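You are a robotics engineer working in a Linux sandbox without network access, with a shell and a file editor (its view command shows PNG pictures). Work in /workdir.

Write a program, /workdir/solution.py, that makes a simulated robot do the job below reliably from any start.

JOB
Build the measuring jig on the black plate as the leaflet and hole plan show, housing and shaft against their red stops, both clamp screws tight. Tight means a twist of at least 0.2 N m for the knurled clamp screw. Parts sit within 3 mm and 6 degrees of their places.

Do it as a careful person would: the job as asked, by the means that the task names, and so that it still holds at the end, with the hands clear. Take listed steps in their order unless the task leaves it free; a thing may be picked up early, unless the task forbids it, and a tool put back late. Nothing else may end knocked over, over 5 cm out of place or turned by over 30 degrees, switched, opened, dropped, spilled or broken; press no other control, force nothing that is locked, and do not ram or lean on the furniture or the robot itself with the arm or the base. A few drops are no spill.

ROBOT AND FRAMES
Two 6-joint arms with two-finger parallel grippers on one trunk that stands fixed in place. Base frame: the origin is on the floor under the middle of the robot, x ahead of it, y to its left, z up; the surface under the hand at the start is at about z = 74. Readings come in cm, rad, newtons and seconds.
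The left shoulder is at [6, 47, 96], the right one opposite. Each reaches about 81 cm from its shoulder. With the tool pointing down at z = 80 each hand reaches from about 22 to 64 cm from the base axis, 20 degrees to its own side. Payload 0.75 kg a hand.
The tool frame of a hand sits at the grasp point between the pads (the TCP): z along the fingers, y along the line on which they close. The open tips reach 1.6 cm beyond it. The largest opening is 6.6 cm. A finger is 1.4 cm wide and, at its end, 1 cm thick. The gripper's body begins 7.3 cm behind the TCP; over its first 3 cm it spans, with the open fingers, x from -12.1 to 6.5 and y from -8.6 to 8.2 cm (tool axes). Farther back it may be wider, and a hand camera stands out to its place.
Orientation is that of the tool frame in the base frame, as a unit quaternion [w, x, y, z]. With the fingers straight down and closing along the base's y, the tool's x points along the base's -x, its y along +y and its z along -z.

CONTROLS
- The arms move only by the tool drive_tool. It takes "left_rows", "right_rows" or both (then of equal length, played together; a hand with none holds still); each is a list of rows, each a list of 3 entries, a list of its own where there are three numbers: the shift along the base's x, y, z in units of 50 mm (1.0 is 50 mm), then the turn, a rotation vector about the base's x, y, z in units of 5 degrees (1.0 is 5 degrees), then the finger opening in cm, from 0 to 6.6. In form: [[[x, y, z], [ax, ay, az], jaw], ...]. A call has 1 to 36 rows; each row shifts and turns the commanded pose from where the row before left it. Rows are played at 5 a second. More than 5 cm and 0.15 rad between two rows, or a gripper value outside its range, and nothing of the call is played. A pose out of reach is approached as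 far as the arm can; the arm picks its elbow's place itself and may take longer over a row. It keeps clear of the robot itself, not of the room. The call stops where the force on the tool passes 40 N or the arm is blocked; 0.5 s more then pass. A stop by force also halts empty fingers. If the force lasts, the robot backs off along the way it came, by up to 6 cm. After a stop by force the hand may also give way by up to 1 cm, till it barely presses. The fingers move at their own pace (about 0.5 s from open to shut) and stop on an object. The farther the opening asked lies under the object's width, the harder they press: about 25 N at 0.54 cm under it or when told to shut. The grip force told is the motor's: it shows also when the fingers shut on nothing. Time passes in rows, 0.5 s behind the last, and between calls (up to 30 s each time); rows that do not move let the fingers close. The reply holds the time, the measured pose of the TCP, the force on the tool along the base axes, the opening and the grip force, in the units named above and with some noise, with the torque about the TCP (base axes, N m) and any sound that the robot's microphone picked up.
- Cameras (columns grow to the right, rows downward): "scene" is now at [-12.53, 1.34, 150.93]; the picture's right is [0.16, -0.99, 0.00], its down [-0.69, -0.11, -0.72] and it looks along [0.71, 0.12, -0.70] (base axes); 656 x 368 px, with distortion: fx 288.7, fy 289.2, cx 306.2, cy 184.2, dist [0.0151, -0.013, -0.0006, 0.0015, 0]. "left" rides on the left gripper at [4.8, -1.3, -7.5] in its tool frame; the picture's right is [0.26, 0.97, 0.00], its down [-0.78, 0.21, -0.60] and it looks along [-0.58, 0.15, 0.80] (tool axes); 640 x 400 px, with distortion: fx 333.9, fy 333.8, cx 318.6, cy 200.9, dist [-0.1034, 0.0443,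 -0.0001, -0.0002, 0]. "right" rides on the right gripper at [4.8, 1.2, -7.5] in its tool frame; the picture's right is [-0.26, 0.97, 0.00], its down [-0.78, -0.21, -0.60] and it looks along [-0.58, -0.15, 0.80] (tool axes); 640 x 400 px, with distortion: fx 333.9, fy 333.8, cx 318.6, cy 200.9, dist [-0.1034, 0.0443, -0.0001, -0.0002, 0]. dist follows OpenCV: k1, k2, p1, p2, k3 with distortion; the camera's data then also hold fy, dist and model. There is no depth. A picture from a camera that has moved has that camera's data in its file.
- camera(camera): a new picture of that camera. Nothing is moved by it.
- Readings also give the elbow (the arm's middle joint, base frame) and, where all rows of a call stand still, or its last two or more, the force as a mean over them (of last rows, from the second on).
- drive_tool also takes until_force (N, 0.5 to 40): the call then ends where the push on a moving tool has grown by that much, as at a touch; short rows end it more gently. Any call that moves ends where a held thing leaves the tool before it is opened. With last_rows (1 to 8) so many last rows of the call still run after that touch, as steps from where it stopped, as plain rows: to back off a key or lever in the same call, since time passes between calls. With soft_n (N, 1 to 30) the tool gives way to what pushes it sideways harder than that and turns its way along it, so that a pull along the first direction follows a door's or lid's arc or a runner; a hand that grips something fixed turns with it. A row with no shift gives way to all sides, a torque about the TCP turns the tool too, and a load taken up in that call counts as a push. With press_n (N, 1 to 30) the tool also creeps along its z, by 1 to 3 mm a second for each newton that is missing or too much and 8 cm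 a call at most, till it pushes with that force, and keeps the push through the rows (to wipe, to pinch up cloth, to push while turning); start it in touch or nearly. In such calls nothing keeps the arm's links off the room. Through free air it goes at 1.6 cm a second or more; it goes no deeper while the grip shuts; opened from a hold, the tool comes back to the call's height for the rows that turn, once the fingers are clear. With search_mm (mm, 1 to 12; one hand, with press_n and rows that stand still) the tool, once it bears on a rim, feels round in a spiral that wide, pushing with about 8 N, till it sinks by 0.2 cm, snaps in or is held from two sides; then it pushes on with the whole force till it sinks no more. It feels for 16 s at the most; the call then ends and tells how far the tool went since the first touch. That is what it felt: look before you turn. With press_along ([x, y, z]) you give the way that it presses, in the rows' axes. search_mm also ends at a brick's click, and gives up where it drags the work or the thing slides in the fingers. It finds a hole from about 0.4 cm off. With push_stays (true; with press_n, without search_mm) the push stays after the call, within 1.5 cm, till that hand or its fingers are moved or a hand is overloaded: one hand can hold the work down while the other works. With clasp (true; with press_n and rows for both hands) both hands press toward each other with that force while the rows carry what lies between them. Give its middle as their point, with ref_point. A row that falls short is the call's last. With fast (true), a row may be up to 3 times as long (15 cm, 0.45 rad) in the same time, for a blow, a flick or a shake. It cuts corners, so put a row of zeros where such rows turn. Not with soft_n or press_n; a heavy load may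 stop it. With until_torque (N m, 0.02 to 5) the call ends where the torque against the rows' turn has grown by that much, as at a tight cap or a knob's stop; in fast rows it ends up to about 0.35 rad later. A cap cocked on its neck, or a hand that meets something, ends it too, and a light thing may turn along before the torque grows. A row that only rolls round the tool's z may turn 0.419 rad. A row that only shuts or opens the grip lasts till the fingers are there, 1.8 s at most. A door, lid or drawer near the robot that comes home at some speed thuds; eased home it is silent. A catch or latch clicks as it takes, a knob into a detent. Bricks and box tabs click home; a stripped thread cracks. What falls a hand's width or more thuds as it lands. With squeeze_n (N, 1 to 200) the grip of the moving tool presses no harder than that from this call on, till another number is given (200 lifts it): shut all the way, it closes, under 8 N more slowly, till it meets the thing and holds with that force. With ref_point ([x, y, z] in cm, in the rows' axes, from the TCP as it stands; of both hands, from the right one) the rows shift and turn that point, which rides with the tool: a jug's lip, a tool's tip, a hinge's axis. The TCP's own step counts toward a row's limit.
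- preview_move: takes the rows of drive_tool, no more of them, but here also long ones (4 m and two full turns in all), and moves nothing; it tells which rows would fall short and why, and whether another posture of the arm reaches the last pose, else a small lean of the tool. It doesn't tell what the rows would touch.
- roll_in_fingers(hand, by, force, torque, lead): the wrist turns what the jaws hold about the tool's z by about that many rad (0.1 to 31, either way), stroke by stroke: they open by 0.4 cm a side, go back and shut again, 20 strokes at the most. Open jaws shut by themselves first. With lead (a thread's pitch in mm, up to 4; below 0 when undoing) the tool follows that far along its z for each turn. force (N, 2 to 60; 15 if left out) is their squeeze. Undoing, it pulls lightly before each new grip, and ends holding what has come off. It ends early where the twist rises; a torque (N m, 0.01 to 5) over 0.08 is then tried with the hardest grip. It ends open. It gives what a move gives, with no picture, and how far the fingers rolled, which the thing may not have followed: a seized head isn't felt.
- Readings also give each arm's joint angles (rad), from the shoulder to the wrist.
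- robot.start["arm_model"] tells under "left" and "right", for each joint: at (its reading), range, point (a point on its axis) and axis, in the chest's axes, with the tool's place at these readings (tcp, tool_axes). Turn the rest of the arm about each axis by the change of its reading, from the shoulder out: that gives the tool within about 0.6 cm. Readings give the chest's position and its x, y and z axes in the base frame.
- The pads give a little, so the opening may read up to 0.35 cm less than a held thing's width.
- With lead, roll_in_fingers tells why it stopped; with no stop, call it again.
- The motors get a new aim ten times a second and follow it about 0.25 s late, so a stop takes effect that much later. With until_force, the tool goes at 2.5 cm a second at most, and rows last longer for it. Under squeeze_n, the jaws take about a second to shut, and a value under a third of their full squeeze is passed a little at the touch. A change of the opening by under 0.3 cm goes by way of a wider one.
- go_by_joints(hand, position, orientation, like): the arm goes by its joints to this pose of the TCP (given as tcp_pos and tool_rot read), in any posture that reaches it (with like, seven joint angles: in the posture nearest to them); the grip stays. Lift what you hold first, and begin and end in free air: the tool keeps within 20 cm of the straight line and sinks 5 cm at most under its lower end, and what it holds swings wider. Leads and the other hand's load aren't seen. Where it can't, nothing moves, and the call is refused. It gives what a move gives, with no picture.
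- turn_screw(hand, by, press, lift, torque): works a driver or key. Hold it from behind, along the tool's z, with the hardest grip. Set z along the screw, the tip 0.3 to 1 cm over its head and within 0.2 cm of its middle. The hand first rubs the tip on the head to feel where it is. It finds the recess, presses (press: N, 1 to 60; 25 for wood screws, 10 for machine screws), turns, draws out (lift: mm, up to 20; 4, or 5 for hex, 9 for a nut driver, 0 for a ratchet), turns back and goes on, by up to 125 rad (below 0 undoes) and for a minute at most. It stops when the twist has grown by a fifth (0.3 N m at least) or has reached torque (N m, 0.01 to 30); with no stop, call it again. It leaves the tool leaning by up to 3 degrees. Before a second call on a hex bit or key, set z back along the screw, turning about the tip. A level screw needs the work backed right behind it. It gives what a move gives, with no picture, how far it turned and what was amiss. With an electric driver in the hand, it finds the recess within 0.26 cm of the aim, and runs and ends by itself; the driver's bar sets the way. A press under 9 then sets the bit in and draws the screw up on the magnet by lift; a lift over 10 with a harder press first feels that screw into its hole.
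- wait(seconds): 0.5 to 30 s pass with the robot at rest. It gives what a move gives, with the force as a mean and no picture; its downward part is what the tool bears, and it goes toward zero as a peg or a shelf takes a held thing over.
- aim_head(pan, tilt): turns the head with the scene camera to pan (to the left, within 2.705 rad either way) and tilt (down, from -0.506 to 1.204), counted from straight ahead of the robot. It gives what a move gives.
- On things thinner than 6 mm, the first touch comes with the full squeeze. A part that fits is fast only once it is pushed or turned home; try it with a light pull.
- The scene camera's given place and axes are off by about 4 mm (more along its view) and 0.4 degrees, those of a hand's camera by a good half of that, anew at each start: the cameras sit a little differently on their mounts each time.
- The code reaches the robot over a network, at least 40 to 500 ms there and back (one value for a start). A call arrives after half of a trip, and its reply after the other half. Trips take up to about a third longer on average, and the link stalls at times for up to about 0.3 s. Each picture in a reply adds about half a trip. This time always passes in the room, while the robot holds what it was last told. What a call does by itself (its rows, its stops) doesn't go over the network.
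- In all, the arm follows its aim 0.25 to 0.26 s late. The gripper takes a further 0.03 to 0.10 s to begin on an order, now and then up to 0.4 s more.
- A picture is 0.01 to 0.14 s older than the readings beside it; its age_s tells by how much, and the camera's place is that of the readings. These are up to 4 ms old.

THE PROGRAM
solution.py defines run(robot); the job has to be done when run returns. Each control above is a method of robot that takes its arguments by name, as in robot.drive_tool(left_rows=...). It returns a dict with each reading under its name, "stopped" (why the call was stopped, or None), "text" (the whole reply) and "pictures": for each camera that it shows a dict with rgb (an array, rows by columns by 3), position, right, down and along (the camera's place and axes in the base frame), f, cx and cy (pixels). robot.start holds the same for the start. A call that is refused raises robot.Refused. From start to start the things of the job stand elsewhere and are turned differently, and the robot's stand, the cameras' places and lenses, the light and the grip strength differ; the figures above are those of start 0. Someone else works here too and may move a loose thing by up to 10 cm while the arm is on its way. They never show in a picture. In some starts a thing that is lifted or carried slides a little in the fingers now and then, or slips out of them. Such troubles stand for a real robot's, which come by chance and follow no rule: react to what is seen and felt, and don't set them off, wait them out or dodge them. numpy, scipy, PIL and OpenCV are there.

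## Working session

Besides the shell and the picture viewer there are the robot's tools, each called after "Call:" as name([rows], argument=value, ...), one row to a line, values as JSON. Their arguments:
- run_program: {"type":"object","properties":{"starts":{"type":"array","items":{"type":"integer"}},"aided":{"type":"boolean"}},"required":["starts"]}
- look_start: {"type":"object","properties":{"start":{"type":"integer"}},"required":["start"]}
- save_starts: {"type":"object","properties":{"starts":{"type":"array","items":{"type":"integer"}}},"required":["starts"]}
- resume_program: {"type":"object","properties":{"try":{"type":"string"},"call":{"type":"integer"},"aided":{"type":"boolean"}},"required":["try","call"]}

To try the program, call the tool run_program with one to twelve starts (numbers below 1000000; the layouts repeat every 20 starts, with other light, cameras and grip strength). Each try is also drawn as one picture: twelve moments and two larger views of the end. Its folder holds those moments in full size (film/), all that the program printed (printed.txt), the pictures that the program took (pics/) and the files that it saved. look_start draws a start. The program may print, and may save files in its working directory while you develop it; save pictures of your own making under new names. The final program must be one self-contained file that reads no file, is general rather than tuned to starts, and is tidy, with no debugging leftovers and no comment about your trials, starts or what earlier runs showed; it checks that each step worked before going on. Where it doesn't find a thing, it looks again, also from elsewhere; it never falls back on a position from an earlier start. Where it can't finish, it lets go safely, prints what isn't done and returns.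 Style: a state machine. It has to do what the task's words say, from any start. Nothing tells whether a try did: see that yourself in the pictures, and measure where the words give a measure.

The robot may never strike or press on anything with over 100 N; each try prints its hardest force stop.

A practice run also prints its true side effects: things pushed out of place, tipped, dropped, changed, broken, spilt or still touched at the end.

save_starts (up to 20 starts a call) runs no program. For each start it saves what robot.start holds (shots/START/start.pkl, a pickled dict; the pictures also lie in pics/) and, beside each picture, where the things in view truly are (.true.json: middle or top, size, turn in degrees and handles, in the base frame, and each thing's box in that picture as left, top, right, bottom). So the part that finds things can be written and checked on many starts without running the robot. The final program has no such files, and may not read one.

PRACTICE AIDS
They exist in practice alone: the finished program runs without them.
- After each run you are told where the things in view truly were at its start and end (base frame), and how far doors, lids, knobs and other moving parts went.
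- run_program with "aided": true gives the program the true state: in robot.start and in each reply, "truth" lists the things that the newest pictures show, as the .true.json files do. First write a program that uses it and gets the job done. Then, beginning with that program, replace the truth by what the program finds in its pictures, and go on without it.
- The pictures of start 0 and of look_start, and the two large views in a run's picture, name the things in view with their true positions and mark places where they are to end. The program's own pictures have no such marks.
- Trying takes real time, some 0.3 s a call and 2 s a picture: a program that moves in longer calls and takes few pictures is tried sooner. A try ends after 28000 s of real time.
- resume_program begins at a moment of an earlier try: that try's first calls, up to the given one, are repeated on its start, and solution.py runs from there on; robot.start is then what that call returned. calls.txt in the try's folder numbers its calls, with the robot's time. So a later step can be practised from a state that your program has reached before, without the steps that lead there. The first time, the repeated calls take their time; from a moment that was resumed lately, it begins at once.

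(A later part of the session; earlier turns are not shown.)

```bash
cd /workdir && cat src/s35_fit.py src/s45_find.py
```

```text
# ---------------------------------------------------------------------------------------------
# Fitting shapes to the edges in pictures
# ---------------------------------------------------------------------------------------------

def ramp(values, low, high):
    return np.clip((values - low) / (high - low), 0, 1)


def hidden(bodies, eye, points, grow=0.05):
    """Which points have one of the (shape, pose) bodies between them and the eye."""
    covered = np.zeros(len(points), bool)
    for shape, pose in bodies:
        local = apply(inverse(pose), np.vstack([eye, points]))
        sight = local[1:] - local[0]
        nearest = np.clip(sight @ (shape.centre - local[0]) / (sight * sight).sum(1), 0, 1)
        near = length(local[0] + nearest[:, None] * sight - shape.centre) < shape.radius + grow
        if near.any():
            covered[near] |= shape.entry(local[0], sight[near], grow) < 1 - (3 * grow + 0.1) / length(sight[near])
    return covered


class View(Camera):
    """A picture; `fingers` are the bodies of the hand that took it, and `slack` is how far (cm) the
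    picture may be out of line with others."""

    def __init__(self, picture, pose, fingers=(), slack=0.04):
        super().__init__(picture, pose)
        self.rgb, self.fingers, self.slack = picture['rgb'], list(fingers), slack
        self.grey = cv2.cvtColor(self.rgb, cv2.COLOR_RGB2GRAY).astype(np.float32)
        self.smooth = cv2.GaussianBlur(self.rgb.astype(np.float32), (0, 0), 0.7)

    def shows(self, points, bodies=(), margin=3):
        seen = self.inside(self.pixels(points), margin)
        seen[seen] = ~(hidden(self.fingers, place(self.pose), points[seen], 0.1)
                       | hidden(bodies, place(self.pose), points[seen]))
        return seen

    def contrast(self, profiles):
        """Strength of the steps along colour profiles; a change of hue counts more than one of shade."""
        mean = profiles.mean(-2, keepdims=True) + 12
        steps = (profiles[..., 2:, :] - profiles[..., :-2, :]) / length(mean)[..., None]
        shade = (steps * unit(mean)).sum(-1)
        return np.sqrt(shade ** 2 + 6 * np.maximum((steps * steps).sum(-1) - shade ** 2, 0))


class HandView(View):
    """A picture from a hand's camera. It follows later changes of the arm's calibration."""

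    def __init__(self, arm):
        self.picture = arm.robot.camera(camera=arm.side)['pictures'][arm.side]
        arm.joints = backward(inverse(arm.shoulder) @ camera_pose(self.picture) @ inverse(arm.mount))
        self.arm, self.joints, self.opening = arm, arm.joints, arm.opening
        super().__init__(self.picture, np.eye(4))
        self.update()

    def update(self):
        self.tool = self.arm.tool(self.joints)
        self.pose, self.fingers = self.tool @ self.arm.lens(), finger_bodies(self.tool, self.opening)


class Edges:
    """The edge points of a posed shape that one view shows."""

    def __init__(self, view, shape, pose, bodies):
        index, across, outline = shape.edges(apply(inverse(pose), place(view.pose)[None])[0])
        seen = view.shows(apply(pose, shape.points[index]), bodies)
        index, self.view, self.outline = index[seen], view, outline[seen]
        self.points, self.across = shape.points[index], across[seen]
        sight = unit(apply(pose, self.points) - place(view.pose))
        self.lengths = shape.lengths[index] * length(np.cross(shape.tangents[index] @ pose[:3, :3].T, sight))
        self.weights = self.lengths * np.where(self.outline, 1.0, 0.5)
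        self.offset = np.zeros(3)

    def search(self, pose, reach):
        """For each point: where it is, the way across, how far that way (cm) the likeliest edge
        lies, that edge's strength from 0 to 1, and the size of a pixel."""
        points, across = apply(pose, self.points) + self.offset, self.across @ pose[:3, :3].T
        pixels = self.view.pixels(points)
        way = (self.view.pixels(points + 0.01 * across) - pixels) / 0.01
        pixel = 1 / np.maximum(length(way), 1e-3)
        way *= pixel[:, None]
        spread = max(reach / np.median(pixel), 1.3)
        steps = np.arange(-int(2 * spread) - 2, int(2 * spread) + 3)
        line = pixels[:, None] + steps[:, None] * way[:, None]
        sideways = way[:, None, ::-1] * [1.5, -1.5]
        profiles = sample(self.view.smooth, np.array([line - sideways, line, line + sideways]))
        strength = self.view.contrast(profiles.mean(0))
        middle = strength[:, 1:-1]
        peaks = (middle >= strength[:, :-2]) & (middle > strength[:, 2:])
        merit = peaks * middle / (middle + 0.15) * np.exp(-0.5 * (steps[2:-2] / spread) ** 2)
        best, rows = merit.argmax(1), np.arange(len(points))
        found = steps[best + 2] + peak_offset(*(strength[rows, best + k] for k in range(3)))
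        return points, across, found * pixel, ramp(middle[rows, best], 0.03, 0.14) * peaks[rows, best], pixel


def fit(shape, pose, views, spread, bodies=(), reaches=(0.3, 0.2, 0.12, 0.07, 0.05), prior=None, pivot=None):
    """Move the pose onto the edges in the views, within `spread` (3 cm, 3 rad; outer axes) of the
    prior at the shape's pivot. Returns the pose, the share of its edges that are there, and their length."""
    middle = shift(*(shape.centre if pivot is None else pivot))
    prior = (pose if prior is None else prior) @ middle
    offsets = np.zeros((len(views), 3))
    for stage, reach in enumerate(reaches):
        if stage % 2 == 0:
            sets = [Edges(view, shape, pose, bodies) for view in views]
        rates, misses, weights, sizes = [], [], [], []
        for k, edges in enumerate(sets):
            if len(edges.points):
                edges.offset = offsets[k]
                points, across, found, strength, pixel = edges.search(pose, reach)
                rate = np.zeros((len(points), 6 + offsets.size))
                rate[:, :6] = np.c_[across, np.cross(points - place(pose @ middle), across)]
                rate[:, 6 + 3 * k:9 + 3 * k] = across
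                rates.append(rate), misses.append(found), sizes.append(np.hypot(0.02, 0.45 * pixel))
                weights.append(np.c_[edges.weights, strength])
        if not rates:
            return pose, 0.0, 0.0
        rates, misses, (weights, strength), sizes = np.vstack(rates), np.hstack(misses), np.vstack(weights).T, np.hstack(sizes)
        stiffness = 1 / np.r_[spread, np.repeat([view.slack for view in views], 3)] ** 2
        pull = np.r_[gap(pose @ middle, prior), -offsets.ravel()]
        step = np.zeros(len(pull))
        for scale in (1.0, 0.6, 0.4, 0.4):
            outlying = ((misses - rates @ step) / np.maximum(scale * reach, 1.3 * sizes)) ** 2
            trust = weights * strength / sizes ** 2 / (1 + outlying) ** 2
            step = np.linalg.solve(rates.T * trust @ rates + np.diag(stiffness), rates.T @ (trust * misses) + stiffness * pull)
        pose = nudged(pose @ middle, step[:6]) @ inverse(middle)
        offsets += step[6:].reshape(-1, 3)
    support = strength * np.exp(-0.5 * ((misses - rates @ step) / (2 * sizes)) ** 2)
    return pose, (weights @ support) / weights.sum(), weights.sum()


# ---------------------------------------------------------------------------------------------
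# Finding things: colours in several views mark out space, shapes are laid into it, edges decide
# ---------------------------------------------------------------------------------------------

SURE = 0.6
WIDE_REACHES = (0.6, 0.45, 0.3, 0.2, 0.12, 0.07, 0.05)


def colour_covers(view):
    """How surely each pixel shows the mat, and each of the things' colours."""
    red, blue, _ = chroma(view)
    mat = table_cover(view).astype(np.float32)

    def around(image, weight):
        small = cv2.resize(np.dstack([image * weight, weight + 1e-3]), None, fx=0.25, fy=0.25, interpolation=cv2.INTER_AREA)
        small = cv2.GaussianBlur(small, (0, 0), 7)
        return cv2.resize(small[..., 0] / small[..., 1], image.shape[::-1])

    plain = mat
    for _ in range(3):
        redder = cv2.GaussianBlur(red, (0, 0), 0.8) - around(red, plain)
        plain = mat * ramp(-np.hypot(redder * np.where(redder > 0, 1, 0.6), 0.6 * (blue - around(blue, plain))), -0.125, -0.05)
    mat = plain
    covers = {'mat': mat, 'blue': ramp(blue, 0.33, 0.5) * ramp(-red, 0.1, 0.3),
              'red': ramp(red, 0.45, 0.7) * ramp(blue, -0.45, -0.3),
              'green': ramp(-red, 0.4, 0.6) * ramp(-blue, 0.22, 0.38),
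              'yellow': ramp(red, -0.2, -0.05) * ramp(-red, -0.6, -0.4) * ramp(-blue, 0.3, 0.5)}
    covers['grey'] = np.maximum(1 - sum(covers.values()), 0)
    return covers


def depths(shape, pose, eye, rays, grow=0.0):
    """How far along each unit ray the posed shape begins."""
    eye, rays = apply(inverse(pose), eye[None])[0], rays @ pose[:3, :3]
    toward = shape.centre - eye
    near = toward @ toward - np.maximum(rays @ toward, 0) ** 2 < (shape.radius + 2 * grow) ** 2
    found = np.full(len(rays), np.inf)
    found[near] = shape.entry(eye, rays[near], grow)
    return found


def bodies_of(things):
    return [(PLATE, UPRIGHT)] + [(thing.shape, thing.pose) for thing in things]


def heights(bodies, spots):
    """Height of the topmost surface over each (x, y)."""
    eye = np.r_[spots.mean(0), 1e4]
    rays = unit(np.c_[spots, np.zeros(len(spots))] - eye)
    tops = [eye[Z] + rays[:, Z] * depths(shape, pose, eye, rays) for shape, pose in bodies]
    return np.max(tops + [np.full(len(spots), TABLE)], 0)


class Clues:
    """What a view shows beyond the known bodies, at half its resolution. Where one of them is the
    background (`backed`), a grey thing cannot be told from it."""

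    def __init__(self, view, mat, walls, grow=0.2):
        self.view, self.eye, self.grow = view, place(view.pose), grow
        self.shape = view.grey[::2, ::2].shape
        self.rays = view.rays(2 * grid(*map(np.arange, self.shape))[:, ::-1])
        self.covers = {colour: cover[::2, ::2].ravel() for colour, cover in colour_covers(view).items()}
        landing = self.eye + self.rays * ((TABLE - self.eye[Z]) / np.minimum(self.rays[:, Z], -1e-3))[:, None]
        self.backed = np.zeros(len(self.rays), bool)
        self.depth = np.where(within(mat, landing, 0.3), np.inf, 0)
        for (shape, pose), margin in [(body, 0.12) for body in view.fingers] + [(body, 1.0) for body in walls]:
            open_ = np.nonzero(self.depth)[0]
            self.depth[open_[np.isfinite(depths(shape, pose, self.eye, self.rays[open_], margin))]] = 0

    def explain(self, shape, pose, colour):
        """Account for a body. On a large flat top, what differs from it in brightness still counts."""
        depth = depths(shape, pose, self.eye, self.rays, self.grow)
        front = np.nonzero(depth < self.depth)[0]
        self.depth[front] = depth[front]
        self.covers[colour][front] = self.covers['grey'][front] = 0
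        self.backed[front] = True
        if shape in (PLATE, PIN_RACK, SCREW_RACK):
            self.covers['yellow'][front] *= cv2.medianBlur(np.uint8(255 * self.covers['yellow'].reshape(self.shape)), 5).ravel()[front] / 255
            local = apply(inverse(pose), self.eye + self.rays[front] * depth[front, None])
            top = shape.corners[shape.corners[:, Z] == shape.corners[:, Z].max()].max(0)
            top = front[(local[:, Z] > top[Z]) & (np.abs(local[:, :2]) < top[:2] - 0.5).all(1)]
            if len(top) > 200:
                shade = np.log(cv2.medianBlur(np.uint8(self.view.grey), 9)[::2, ::2].ravel()[top] + 8.0)
                self.backed[top] = False
                coloured = sum(self.covers[one][top] for one in ('blue', 'red', 'green', 'yellow'))
                self.covers['grey'][top] = ramp(np.abs(shade - np.median(shade)), 0.2, 0.45) * np.maximum(1 - coloured, 0)

    def weigh(self, points, colour):
        """For each point: how much this view has to say, and from -1 to 1 whether it shows the colour."""
        pixels, distance = self.view.pixels(points), length(points - self.eye.astype(points.dtype))
        inside, (columns, rows) = self.view.inside(pixels), (pixels.T / 2 + 0.5).astype(np.int32)
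        cells = inside * (rows * self.shape[1] + columns)
        weight = inside * (distance < self.depth[cells] + 2 * self.grow) * np.minimum(28 / distance, 1.2) ** 2
        verdict = 1.3 * self.covers[colour] - 0.7 * self.covers['mat'] - 0.3
        if colour == 'grey':
            weight *= 1 - 0.75 * self.backed[cells]
        else:
            verdict += 0.55 * self.covers['grey']
        return weight, verdict[cells]


def evidence(clues, points, colour):
    points, total, weights = np.asfortranarray(points, np.float32), 0.0, 0.3
    for one in clues:
        weight, verdict = one.weigh(points, colour)
        total, weights = total + weight * verdict, weights + weight
    return total / weights


def lay_into(kind, seed, field, ground):
    """The (score, pose) at which the kind best fills the field, for each way to lie and to face.
    A small thing close to a higher one may also lean or hang at any angle."""
    shape, small, found = kind.shape, kind.shape.radius < 5.3, []

    def rank(poses, feet, lie):
        if lie is not None:
            under = apply(poses, feet - shape.centre)
            poses[:, Z, 3] += (ground(under) - under[..., Z]).max(1)
        scores = field(apply(poses, kind.filling - shape.centre)).mean(1)
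        scores -= np.maximum(field(apply(poses, kind.halo - shape.centre)), 0).mean(1)
        scores -= 0.08 if lie is None else 0.15 * length(poses[:, Z, :3] - lie[Z, :3])
        order = np.argsort(-scores)
        return poses[order], scores[order]

    def improve(poses, feet, lie):
        lean = 0.2 * (small and feet is kind.feet)
        for spread in (1.0, 1.0, 0.6, 0.4, 0.2) if lie is not None and small else (1.4, 1.0, 1.0, 0.7, 0.5, 0.4, 0.3, 0.2, 0.1):
            poses = np.repeat(poses[:8], 24, 0)
            moves = RANDOM.normal(size=(len(poses), 6)) * spread * np.r_[np.full(3, 0.1 * shape.radius), lean, lean, 0.2]
            moves[::24], moves[::2, 3:5], moves[::3, 5] = 0, 0, 0
            poses[:, :3, 3] += moves[:, :3]
            poses[:, :3, :3] = Rotation.from_rotvec(moves[:, 3:]).as_matrix() @ poses[:, :3, :3]
            poses, scores = rank(poses, feet, lie)
        return scores[0], poses[0] @ shift(*-shape.centre)

    ways = [(lie, kind.feet) for lie in kind.lies]
    if kind.spigot and ground(seed) > TABLE + 1.5:
        ways.append((UPRIGHT, kind.feet[kind.feet[:, Z] > shape.corners[:, Z].min() + kind.spigot - 0.02]))
    filled = field.points[(field.values.ravel() > 0.6 * field.values.max()) & (length(field.points[:, :2] - seed) < 2)]
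    if small and ground.values.max() > TABLE + 1 and len(filled):
        ways.append((None, kind.feet))
    for lie, feet in ways:
        if lie is None:
            poses = shift(*RANDOM.choice(filled, 2000).T)
            poses[:, :3, :3] = Rotation.from_quat(RANDOM.normal(size=(2000, 4))).as_matrix()
            poses = poses @ shift(*(shape.centre - RANDOM.choice(kind.filling, 2000)).T)
        else:
            steps = np.linspace(-0.6, 0.6, 7) * min(shape.radius, 6)
            spots = grid(steps, steps, [0] if abs(lie[Z, Z]) == 1 and len(kind.twins) > 2 else np.arange(0, 360, 15) * DEG)
            poses = shift(seed[X] + spots[:, 0], seed[Y] + spots[:, 1]) @ turn(Z, spots[:, 2]) @ lie
        poses, scores = rank(poses, feet, lie)
        poses = poses[scores > max(scores[0] - 0.3, -0.1)]
        for _ in range(4):
            if len(poses):
                alike = np.einsum('pij,tij->pt', poses[:, :3, :3], poses[0, :3, :3] @ kind.twins[:, :3, :3]).max(1) > 2.2
                found.append(improve(poses[alike], feet, lie))
                poses = poses[~alike]
    return found


def recognise(kinds, seed, clues, bodies):
    """The likeliest (merit, thing) of these kinds around the seed."""
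    reach = max(kind.shape.radius + 0.6 * min(kind.shape.radius, 6) for kind in kinds) + 0.5
    step = max(0.17, reach / 36)
    ground = Lookup(lambda spots: heights(bodies, spots), seed[:2] - reach, seed[:2] + reach, step)
    probes = np.c_[seed[:2] + min(reach / 3, 3) * grid([-1, 0, 1], [-1, 0, 1]), np.full(9, ground(seed) + 1.2)]
    says = np.array([one.weigh(probes, 'grey')[0].sum() for one in clues])
    clues = [clues[k] for k in np.argsort(-says)[:6] if says[k] > 0.5]
    if not clues:
        return 0.0, None
    field = Lookup(lambda points: evidence(clues, points, kinds[0].colour) * (points[:, Z] > ground(points) - step / 2),
                   np.r_[seed[:2] - reach, TABLE - step], np.r_[seed[:2] + reach, min(ground.values.max() + 7, 8)], step)
    guesses = sorted([(score, pose, kind) for kind in kinds for score, pose in lay_into(kind, seed, field, ground)],
                     key=lambda guess: -guess[0])
    guesses = [guess for guess in guesses[:10] if guess[0] > max(0.1, guesses[0][0] - 0.25)]
    views, results = [one.view for one in clues], []
    for stage, count in enumerate((10, 3)):
        results = []
        for score, pose, kind in guesses[:count]:
            lean = 0.004 if kind.shape.radius > 5.3 else 0.08
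            reaches = (0.3, 0.2, 0.12, 0.08) if stage else np.geomspace(0.3 + 0.08 * kind.shape.radius, 0.2, 4 if lean > 0.01 else 8)
            pose, support, extent = fit(kind.shape, pose, views[:3 + 2 * stage], (0.4, 0.4, 0.15, lean, lean, 0.3), bodies, reaches)
            DEBUG and print('      ', kind.name, seed, '%.2f %.2f %.0f' % (score, support, extent), place(pose), pose[2, :3], stage)
            results.append((support * extent / (extent + 3) + 0.25 * score, score, pose, kind))
        results.sort(key=lambda result: -result[0])
        guesses = [result[1:] for result in results if result[0] > max(0.45, results[0][0] - 0.15)]
    return (results[0][0], Thing(results[0][3], results[0][2])) if results else (0.0, None)


def standing_screw(seat, clues, bodies):
    """The screw that stands or leans in this thread, or None. Its edges have to show it, for its
    colour is that of the jig."""
    says = [one.weigh(place(seat.pose)[None] + UP, 'grey')[0][0] for one in clues]
    views = [clues[k].view for k in np.argsort(says)[-3:]]
    starts = [*moved(seat.pose, np.outer([0, -0.35, -0.7], UP)), *seat.pose @ TOPPLING]
    pose, support, extent = max((fit(SCREW, start, views, (0.4, 0.4, 0.15, 0.08, 0.08, 0.3), bodies, WIDE_REACHES) for start in starts),
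                                key=lambda one: one[1] * one[2] / (one[2] + 3))
    if support * extent / (extent + 3) > SURE:
        screw = Thing(SCREWS, pose)
        screw.seat = seat if seat.takes(moved(pose, (SCREW_STANDING - pose[Z, 3]) * UP)) else None
        return screw


def find_things(clues, known, centre, reach):
    """The things within reach of the centre that the clues show and that are not known yet, and
    the places where something shows that is not recognised."""
    things, doubts = list(known), []

    def missing(kinds):
        return [kind for kind in kinds if sum(thing.kind is kind for thing in things) < kind.count]

    def taken(seed, among):
        return any(thing.shape.distance(apply(inverse(thing.pose), np.r_[seed, thing.middle()[Z]][None]))[0] < 0.5
                   for thing in among if thing.kind is not PIN_RACKS)

    for one in clues:
        one.explain(PLATE, UPRIGHT, 'grey')
        for thing in things:
            one.explain(thing.shape, thing.pose, thing.kind.colour)
    for seat in JIG:
        if seat.kind in missing([SCREWS]) and not taken(place(seat.pose)[:2], [thing for thing in things if thing.kind is SCREWS]):
            things += filter(None, [standing_screw(seat, clues, bodies_of(things))])
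    for group in LOOKALIKES:
        if not missing(group):
            continue
        bodies = bodies_of(things)
        ground = Lookup(lambda spots: heights(bodies, spots), centre - reach, centre + reach, 0.6)
        blur = 0.3 * group[0].shape.radius / ground.step
        strength = np.max([evidence(clues, np.c_[ground.points, ground.values.ravel() + lift], group[0].colour)
                           for lift in (0.6, 1.9, 3.6, 5.6)[:4 if SCREWS in group else 2]], 0).reshape(ground.size)
        strength = ramp(strength, 0.2, 0.6)
        strength = cv2.GaussianBlur(strength, (0, 0), blur) - cv2.GaussianBlur(strength, (0, 0), 3.5 * blur)
        DEBUG and MAPS.append(strength)
        peaks = np.nonzero(((strength == cv2.dilate(strength, np.ones((5, 5)))) & (strength > 0.08)).ravel())[0]
        for seed in ground.points[peaks[np.argsort(-strength.ravel()[peaks])][:sum(kind.count for kind in missing(group)) + 4]]:
            if missing(group) and not taken(seed, [thing for thing in things if thing.kind in group]):
                for _ in range(3):
                    merit, thing = recognise(missing(group), seed, clues, bodies)
                    if not 0.3 < merit < 0.66 or thing.shape.radius < 5.3:
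                        break
                if merit > 0.66:
                    things.append(thing)
                    bodies.append((thing.shape, thing.pose))
                    for one in clues:
                        one.explain(thing.shape, thing.pose, thing.kind.colour)
                else:
                    doubts.append((merit, seed, group))
        if missing([PIN_RACKS]):
            break
    doubts = [seed for _, seed, group in sorted(doubts, key=lambda doubt: -doubt[0])
              if missing(group) and not taken(seed, things)]
    return things[len(known):], doubts
DEBUG = False; MAPS = []
def LOG(*a): print(*a)
```

```bash
cd /workdir && cat src/s55_plan.py
```

```text
# ---------------------------------------------------------------------------------------------
# Planning: which arm takes a thing how, and where it is set down on the way if need be
# ---------------------------------------------------------------------------------------------

STEEPEST_LEAN, STEEPEST_JAWS = 62 * DEG, 35 * DEG
STOPOVER_COST, UNCHECKED_COST, HIDDEN_TIP_COST = 5.0, 1.0, 10.0
ARC_STEP = 7.5 * DEG
MOST_RESCUES = 10
JOINT_ROOM = np.array([0.07, 0.015, 0.07, 0.07, 0.07, 0.07])

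Move = collections.namedtuple('Move', 'cost thing arm tool hold width seat stance rough', defaults=[False])
Sweep = collections.namedtuple('Sweep', 'cost thing arm start end after')


def backed_off(tools, distance):
    """Poses on the way in and out: midway between straight up and back along the fingers."""
    return moved(tools, distance * unit(UP - tools[..., :3, Z]))


def wrists(arm, tools):
    """Where the wrist is for these poses, counted from the shoulder."""
    return place(tools) - HAND * tools[:, :3, Z] - place(arm.foot(arm.base, arm.errors))


def strain(arm, tools):
    """How awkward these poses are for the arm; infinite where it cannot take them and rise from them."""
    costs, wrist = np.full(len(tools), np.inf), wrists(arm, tools)
    index = np.nonzero((length(wrist) < 59.5) & (length(wrist + 9.5 * UP) < 59.9) & (length(wrist[:, :2]) > 14)
                       & (-tools[:, Z, Z] > np.cos(STEEPEST_LEAN)) & (np.abs(tools[:, Z, Y]) < np.sin(STEEPEST_JAWS)))[0]
    joints = arm.joints_for(tools[index])
    _, _, bend, roll, pitch, spin = joints.T
    costs[index] = np.where(within_limits(joints, JOINT_ROOM), 0, np.inf) + (
        (np.arccos(np.clip(-tools[index, Z, Z], -1, 1)) / 0.7) ** 2 + 8 * tools[index, Z, Y] ** 2 + 0.3 * roll ** 2
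        + 1.5 * ramp(-bend, -0.85, -0.4) + ramp(-pitch, -0.65, -0.3) + ramp(pitch, 1.85, 2.05) + ramp(np.abs(spin), 2.6, 2.9))
    return costs


def distance_to(bodies, points):
    return np.min([shape.distance(apply(inverse(pose), points)) for shape, pose in bodies] + [np.full(len(points), np.inf)], 0)


class Planner:
    """Plans for one thing among the others, which are those of the cell unless they are given."""

    def __init__(self, cell, thing, others=None):
        self.cell, self.thing, self.kind = cell, thing, thing.kind
        self.others = [other for other in (cell.things if others is None else others) if other is not thing]
        self.obstacles = bodies_of(self.others) + cell.walls(None)[:-2]
        self.loose = [(other.shape, other.pose) for other in self.others if other.seat is None and other.kind.loose]
        self.open_holes = PLAIN_HOLES[heights(bodies_of(self.others), PLAIN_HOLES[:, :2]) < 0.1]

    def around(self, pose, reach):
        return [body for body in self.obstacles if distance_to([body], place(pose)[None])[0] < reach]

    def room(self, pose, tools, openings):
        """How much room the hand has at these poses, and on its ways in and out, with the thing in that pose."""
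        around, room = self.around(pose, 28), np.full(len(tools), 0.4)
        for opening in np.unique(openings):
            points, needs = hand_points(opening)
            for way, itself in [(tools, 0), (backed_off(tools, 1.5), 1), (backed_off(tools, 3.2), 1),
                                (backed_off(tools, 5), 1), (moved(tools, 2 * UP), 0), (moved(tools, 4.5 * UP), 0)]:
                index = np.nonzero((openings == opening) & (room > 0))[0]
                if len(index):
                    room[index] = np.minimum(room[index], clearance(
                        way[index], points, needs, around + [(self.kind.shape, pose)] * itself, enough=0.4))
        return room

    def jaw_room(self, tool, width):
        """By how much the fingers can open from a thing of this width and still keep well clear of the others."""
        rooms = JAW_ROOM * np.array([2.2, 1.6])
        clear = self.room(self.thing.pose, np.array([tool, tool]), np.minimum(width + rooms, FULL_OPENING)) >= 0.4
        return rooms[clear].max(initial=JAW_ROOM)

    def crowding(self, pose, tools, openings):
        room = self.room(pose, tools, openings)
        return np.where(room > 0, 1.5 * (1 - room / 0.4) ** 2, np.inf) + self.cell.regret(tools)

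    def blindness(self, arm, pose, tools):
        """A cost for seeing few of the plate's rings from just above these poses."""
        if not len(tools) or length(PLAIN_HOLES[:, :2] - place(pose)[:2]).min() > 3:
            return 0.0
        rings = self.cell.sights(arm, moved(tools, 3 * UP), self.open_holes, 2.0)[0].sum(1)
        return (2.4 if self.kind is SCREWS else 1.2) * np.exp(-rings / 4)

    def tools(self, pose, holds):
        """The tool's poses for each hold and each of the thing's stances in this pose."""
        return self.kind.levelled(pose) @ self.kind.stances @ holds[:, None]

    def costs(self, pose, exact=True, holds=None, widths=None):
        """For each arm and hold: the least cost of having the thing in this pose, and the tool's pose then."""
        holds, widths = (self.kind.holds, self.kind.widths) if holds is None else (holds, widths)
        tools = self.tools(pose, holds)
        flat = tools.reshape(-1, 4, 4)
        costs = np.array([strain(arm, flat) for arm in self.cell.arms])
        if exact:
            index = np.nonzero(np.isfinite(costs).any(0))[0]
            costs[:, index] += self.crowding(pose, flat[index], np.repeat(widths + JAW_ROOM, tools.shape[1])[index])
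            for arm, own in zip(self.cell.arms, costs):
                own[np.isfinite(own)] += self.blindness(arm, pose, flat[np.isfinite(own)])
        else:
            costs += UNCHECKED_COST
        costs = costs.reshape((-1,) + tools.shape[:2]) + self.kind.stance_costs
        return costs.min(2), tools[np.arange(len(holds)), costs.argmin(2)]

    def stance(self, arm, hold, width, seat):
        """The pose in which this arm can best put the thing into the seat with this hold, or None."""
        costs, tools = (values[self.cell.arms.index(arm), 0] for values in self.costs(seat.pose, True, hold[None], np.array([width])))
        return tools @ inverse(hold) if np.isfinite(costs) else None

    def grasp_cost(self, pose):
        """About the least cost of taking the thing from this pose."""
        kind = self.kind
        for some in np.split(np.argsort((self.costs(pose, False)[0] + kind.hold_costs).min(0)), [6, 30]):
            cost = (self.costs(pose, True, kind.holds[some], kind.widths[some])[0] + kind.hold_costs[some]).min(initial=np.inf)
            if np.isfinite(cost):
                break
        return cost

    def seat_costs(self, seat, exact):
        blocked = exact and distance_to(self.loose, apply(seat.pose, self.kind.shape.skin)).min() < 0.5
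        costs = self.costs(seat.pose, exact)[0] + (np.inf if blocked else 0.0)
        if self.kind is SCREWS and seat.depth:
            eyes = place(self.kind.holds @ self.cell.arms[0].lens()) - place(seat.tip)
            costs += HIDDEN_TIP_COST * (length(eyes[:, :2]) < 0.28 * eyes[:, Z])
        return costs

    def buried(self):
        """Whether another thing lies on this one."""
        return any(distance_to([(self.kind.shape, self.thing.pose)], apply(shift(z=-0.4) @ other.pose, other.shape.skin)).min() < -0.15
                   for other in self.others if other.kind.loose and other.middle()[Z] > self.thing.middle()[Z] + 0.2)

    def free_spots(self, count):
        """Places on the mat with room for the thing: some between the arms, some near it."""
        spots = self.cell.open_mat(1.0)
        spots = spots[within(self.cell.seen_mat, spots, 5.5) & ((spots[:, X] < 0) | (np.abs(spots[:, Y]) > 30))]
        room = np.minimum(distance_to(self.obstacles, spots), self.kind.shape.radius + 4)
        spots, room = spots[room > 4.5], room[room > 4.5]
        reaches = np.array([length(spots - place(arm.base @ arm.shoulder)) for arm in self.cell.arms])
        prices = np.array([reaches.max(0), length(spots - self.thing.middle()) + 2 * np.abs(reaches.min(0) - 46)]) - 1.5 * room
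        chosen = []
        for k in range(min(count, len(spots))):
            chosen.append(spots[prices[k % 2].argmin()])
            prices += 100 * (length(spots - chosen[-1]) < 7)
        return np.reshape(chosen, (-1, 3)) * [1, 1, 0] + TABLE * UP

    def on_mat(self, lies):
        """Seats at free places on the mat, with the thing lying in one of these ways."""
        shape, seats = self.kind.shape, []
        for spot, lie in itertools.product(self.free_spots(6), lies):
            lying = pose_from(lie[:3, :3], np.zeros(3)) @ shift(*-shape.centre)
            for pose in shift(*spot) @ ROUND[::24 if self.kind.round and abs(lie[Z, Z]) == 1 else 2] @ shift(z=-apply(lying, shape.corners)[:, Z].min()) @ lying:
                skin = apply(pose, shape.skin[::4])
                if distance_to(self.obstacles, skin).min() > 1.2 and within(self.cell.seen_mat, skin, 1.0).all():
                    seats.append(Seat(self.kind, pose, 'the mat', shape.centre))
        return seats

    def stopovers(self):
        """Seats in which the thing can wait: in spare holes of the plate, or lying on the mat."""
        kind, seats = self.kind, []
        if kind.spigot and kind is not SCREWS:
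            taken = bodies_of(self.others)[1:] + [(seat.kind.shape, seat.pose) for seat in FULL_JIG]
            seats += [in_hole(kind, name, yaw) for name, hole in HOLES.items() for yaw in range(0, 1 if kind.round else 180, 30)
                      if distance_to(taken, hole + np.arange(0.5, 5)[:, None] * UP).min() > 1.55]
        seats += self.on_mat([lie for lie in kind.lies if lie[Z, Z] < 0.5] if kind.spigot else kind.lies[:1])
        return [seat for seat in seats if length(seat.miss(self.thing.pose) * np.repeat([1, 5], 3)) > 1.5]

    def way_out(self, arm, hold, width, seats):
        """The easiest of these seats that the thing can be put in with this hold, and its pose there."""
        own = self.cell.arms.index(arm)
        costs = [self.costs(seat.pose, False, hold[None], np.array([width]))[0][own, 0] for seat in seats]
        for k in np.argsort(costs)[:np.isfinite(costs).sum()]:
            stance = self.stance(arm, hold, width, seats[k])
            if stance is not None:
                return seats[k], stance

    def first_move(self, goal, direct=True):
        """The first move on the best route to the goal, or None. Unless the route is to be direct, the
        thing will wait at its first stopover, and it does not matter what is in the way of the goal now."""
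        kind = self.kind
        start, tools = self.costs(self.thing.pose)
        start = start + kind.hold_costs
        seats, table, exact = [goal], [self.seat_costs(goal, direct)], {0}
        if not np.isfinite(start).any() or not np.isfinite(table[0]).any() or self.buried():
            return None
        if not direct or (start + table[0]).min() > STOPOVER_COST + 2:
            seats += self.stopovers()
            table += [self.seat_costs(seat, False) for seat in seats[1:]]
        table = np.array(table)
        while len(exact) < 40:
            onward = [np.r_[0, np.full(len(seats) - 1, np.inf)]]
            for _ in range(3):
                carried = (table + onward[-1][:, None, None]).min(0)
                onward.append(np.r_[0, STOPOVER_COST + (table[1:] + kind.hold_costs + carried).min((1, 2), initial=np.inf)])
            totals = start + table + onward.pop()[:, None, None]
            totals[0] += 0 if direct else np.inf
            first, arm, hold = np.unravel_index(totals.argmin(), totals.shape)
            if not np.isfinite(totals.min()):
                return None
            route = [first]
            while route[-1] != 0:
                route.append((table[route[-1]] + kind.hold_costs + table + onward.pop()[:, None, None]).min((1, 2)).argmin())
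            if exact.issuperset(route):
                tool, arm, hold, width = tools[arm, hold], self.cell.arms[arm], kind.holds[hold], kind.widths[hold]
                return Move(totals.min(), self.thing, arm, tool, hold, width, seats[first], self.stance(arm, hold, width, seats[first]))
            for k in set(route) - exact:
                table[k] = self.seat_costs(seats[k], True)
            exact.update(route)

    def shove(self, seat):
        """For a thing that lies nearly right in the seat: the move that takes it there, or None."""
        if seat.is_near(self.thing.pose):
            kind, (costs, tools) = self.kind, self.costs(self.thing.pose)
            arm, hold = np.unravel_index((costs + kind.hold_costs).argmin(), costs.shape)
            if np.isfinite(costs[arm, hold]):
                return Move(0.0, self.thing, self.cell.arms[arm], tools[arm, hold], kind.holds[hold], kind.widths[hold], seat, None)

    def arc(self, longest):
        """The arm and the holds, one after the other, for the best clockwise stroke round a standing screw's head."""
        angles, arcs = -np.arange(0, 2 * np.pi - 0.01, ARC_STEP), []
        holds = [hold for hold, _, _ in grips(0, 1.5, 2.6, 0, [0], STEEP, [0])]
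        pose = shift(*HOLES[self.thing.seat.name]) @ shift(z=SCREW_SEATED)
        for arm, hold in itertools.product(self.cell.arms, holds):
            tools = pose @ turn(Z, angles) @ hold
            costs = strain(arm, tools)
            good = np.isfinite(costs)
            costs[good] += self.crowding(pose, tools[good], np.full(good.sum(), 2.6 + JAW_ROOM))
            joints, whim = arm.joints_for(tools), RANDOM.uniform(0, 1.5 * self.thing.mishaps)
            for first, count in itertools.product(range(len(angles)), range(4, round(longest / ARC_STEP) + 2)):
                index = (first + np.arange(count)) % len(angles)
                if np.abs(np.diff(joints[index], axis=0)).max() < 0.3:
                    arcs.append((costs[index].mean() + 70 / count + whim, arm, turn(Z, angles[index]) @ hold))
        cost, *arc = min(arcs, key=lambda arc: arc[0], default=[np.inf])
        if not np.isfinite(cost):
            raise Setback('no hand can turn the screw at ' + self.thing.seat.name)
        return arc

    def rough_holds(self, arm):
        """The (cost, tool pose, width) of ways in which the fingers would meet the thing on opposite
        sides, square to it or not; the less a small miss would change that, the better."""
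        pose, away = self.thing.pose, self.thing.middle() - place(arm.base @ arm.shoulder)
        heading, lean, spin, short = RANDOM.uniform([-1, 0, -np.pi, -0.3], [1, STEEPEST_LEAN, np.pi, 0.7], (12000, 4)).T
        tools = (shift(*apply(pose, RANDOM.choice(self.kind.filling, len(lean))).T) @ turn(Z, np.arctan2(away[Y], away[X]) + heading)
                 @ turn(Y, -lean) @ FINGERS_DOWN @ turn(Z, spin) @ shift(*-PAD) @ shift(z=-short))
        tools = tools[np.isfinite(strain(arm, tools))][:2500]
        x, y, z = np.moveaxis(apply(inverse(tools) @ pose, self.kind.shape.skin), -1, 0)
        covered = np.minimum(1.8 - z, 0.5 + 0.28 * (1.8 - z) - np.abs(x - PAD[X]))
        sides = np.array([[np.where(covered > depth, side * y, -9).max(1) for side in (-1, 1)] for depth in (-0.25, -0.1, 0.3, 0.55)])
        tools, widths = tools @ shift(y=(sides[1, 1] - sides[1, 0]) / 2), 0.3 * np.round(sides[1].sum(0) / 0.3)
        costs = (strain(arm, tools) + 3 * np.minimum(sides[0] - sides[3], 0.8).sum(0)
                 + 12 * self.kind.mass * length((place(tools @ shift(*PAD)) - self.thing.middle())[:, :2]))
        good = np.isfinite(costs) & ((sides[1] - sides[2]).max(0) < 0.24) & (widths > 1) & (widths + JAW_ROOM < FULL_OPENING)
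        costs = costs[good] + self.crowding(pose, tools[good], widths[good] + JAW_ROOM)
        return [(cost, tool, width) for cost, tool, width in zip(costs, tools[good], widths[good]) if np.isfinite(cost)
                and distance_to([(self.kind.shape, pose)], apply(tool, hand_points(width + JAW_ROOM)[0])).min() > 0]

    def haul(self):
        """A move with a rough hold that sets the thing down on a free part of the mat, or None."""
        holds = [] if self.buried() else [(*one, arm) for arm in self.cell.arms for one in self.rough_holds(arm)]
        LOG('  rough holds', len(holds))
        seats = self.on_mat([lie for lie in self.kind.lies if lie[Z, Z] > -0.5] if self.kind.spigot else self.kind.lies[:1])
        for cost, tool, width, arm in sorted(holds, key=first)[:15]:
            hold = inverse(self.thing.pose) @ tool
            found = self.way_out(arm, hold, width, seats)
            if found:
                return Move(cost, self.thing, arm, tool, hold, width, *found, rough=True)

    def pushes(self):
        """Ways to push the thing with a fingertip: where, which way, how far, and its pose then. Where it
        is tall it topples; else it slides with even friction under it, and sticks to the finger."""
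        shape, pose, middle = self.kind.shape, self.thing.pose, self.thing.middle()
        skin = apply(pose, shape.skin) - middle
        axis = np.linalg.svd((skin - skin.mean(0)) * [1, 1, 0], full_matrices=False)[2][0]
        gyration, bottom = np.mean(length(skin[:, :2]) ** 2), skin[:, Z].min()
        for way in turn(Z, np.arange(0, 360, 22.5) * DEG)[:, :3, :3] @ axis:
            side = np.cross(UP, way)
            along, across = skin @ way, skin @ side
            if np.ptp(skin[:, Z]) > 1.5 * np.ptp(along):
                fallen = nudged(shift(*middle - bottom * way), np.r_[0, 0, 0, np.pi / 2 * side]) @ shift(*-middle) @ pose
                fallen = moved(fallen, (middle[Z] + bottom - apply(fallen, shape.corners)[:, Z].min()) * UP)
                if self.fits(fallen, 0.3):
                    yield middle + along.min() * way, way, 2.0, fallen
                continue
            for share in (0.12, 0.3, 0.5, 0.7, 0.88):
                spot, angle = skin[(along + 3 * np.abs(across - across.min() - share * np.ptp(across))).argmin()], 0.0
                here, ahead, aside = shape.distance(apply(inverse(pose), middle + spot - 0.3 * way + 0.1 * np.array([0 * way, way, side])))
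                for distance in np.arange(0.5, 6.6, 0.5) if here - ahead > 0.6 * abs(aside - here) else ():
                    angle += 0.5 * np.cross(turn(Z, angle)[:3, :3] @ spot, way)[Z] / (gyration + spot[:2] @ spot[:2])
                    after = shift(*(middle + spot + distance * way)) @ turn(Z, angle) @ shift(*-middle - spot) @ pose
                    if abs(angle) > 1.1 or not self.fits(after, -0.1 if distance < 2 else 0.3):
                        break
                    if distance in (2.0, 3.5, 5.0, 6.5):
                        yield middle + spot, way, distance, after

    def fits(self, pose, room):
        """Whether the thing, pushed to this pose, is on the mat and that far from what is around it."""
        skin = apply(moved(pose, 0.5 * UP), self.kind.shape.skin[::3])
        return (distance_to(self.around(pose, 12), skin).min() > room and within(self.cell.mat, skin, 1.0).all()
                and distance_to(self.loose, skin).min() > 4 * room)

    def shortfall(self, pose):
        """By about how many cm the best hold on the thing in this pose lacks reach and room."""
        tools = self.tools(pose, self.kind.holds)
        openings, tools = np.repeat(self.kind.widths + JAW_ROOM, tools.shape[1]), tools.reshape(-1, 4, 4)
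        index = np.nonzero((tools[:, Z, Z] < -0.65) & (np.abs(tools[:, Z, Y]) < 0.5))[0]
        lacks = np.maximum(np.min([length(wrists(arm, tools[index])) for arm in self.cell.arms], 0) - 58, 0)
        some = np.nonzero(lacks < lacks.min(initial=99) + 4)[0]
        some = RANDOM.permutation(some)[:50]
        return (lacks[some] + 2.5 * (0.4 - self.room(pose, tools[index[some]], openings[index[some]]))).min(initial=99)

    def stroke(self, arm, spot, way, distance):
        """The easiest (cost, start, end) of the shut fingers for such a push, made more or less near their ends."""
        points, needs = hand_points(0.0)
        away = spot - place(arm.base @ arm.shoulder)
        heading, lean, spin, beyond = grid([-40, -20, 0, 20, 40], np.arange(0, 62, 5), [0, 45, -45, 90, -90, 160, -160], [0.4, 1.1, 1.8]).T
        levels = apply(self.thing.pose, self.kind.shape.corners)[:, Z]
        floor = max(levels.min(), TABLE) + 0.25
        tools = (shift(*spot[:2], np.clip(spot[Z], floor + 0.3, (floor + levels.max()) / 2))
                 @ turn(Z, np.arctan2(away[Y], away[X]) + heading * DEG) @ turn(Y, -lean * DEG) @ FINGERS_DOWN
                 @ turn(Z, spin * DEG) @ shift(*-PAD) @ shift(z=beyond - 0.8))
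        starts = moved(tools, np.maximum(floor - apply(tools, FINGER_POINTS)[..., Z].min(1), 0)[:, None] * UP)
        costs = strain(arm, moved(starts, -way)) + strain(arm, moved(starts, distance * way)) + 2 * np.abs(beyond - 1)
        starts, costs = starts[np.isfinite(costs)], costs[np.isfinite(costs)]
        touching = np.arange(len(starts))
        while len(touching):
            starts[touching] = moved(starts[touching], -0.3 * way)
            touching = touching[clearance(starts[touching], points[::2], 0.45, [(self.kind.shape, self.thing.pose)], -np.inf) < 0]
        for share, lift in ((0, 0), (1, 0), (0.5, 0), (0, 3), (1, 3)):
            tools = moved(starts, share * (distance + 0.6) * way + lift * UP)
            good = np.isfinite(strain(arm, tools)) | (lift > 0)
            good[good] = clearance(tools[good], points, needs, self.around(self.thing.pose, 34)) > 0
            good[good] = clearance(tools[good], points, needs + 0.5, self.loose, -np.inf) > 0
            starts, costs = starts[good], costs[good]
        return min(zip(costs, starts, moved(starts, (distance + 0.6) * way)), key=first, default=None)

    def sweep(self):
        """A push with the fingertips that brings the thing nearer to where it can be taken, or None."""
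        sweeps = []
        ranked = [(self.shortfall(after) + 0.1 * distance + RANDOM.uniform(0, 0.4 * self.thing.rescues), spot, way, distance, after)
                  for spot, way, distance, after in self.pushes()]
        for lack, *push, after in sorted(ranked, key=first):
            for arm in self.cell.arms:
                stroke = self.stroke(arm, *push)
                if stroke:
                    sweeps.append(Sweep(2 * lack + 0.2 * stroke[0] + 0.5 * min(self.grasp_cost(after), 10), self.thing, arm, *stroke[1:], after))
            if len(sweeps) >= 8:
                break
        return min(sweeps, key=first, default=None)

    def rescue(self):
        """For a thing that cannot be taken properly: a haul or a sweep, or None."""
        if self.thing.rescues < MOST_RESCUES:
            haul = self.haul()
            return haul if haul and haul.cost < 8 and self.thing.mishaps % 3 < 2 else self.sweep() or haul
```

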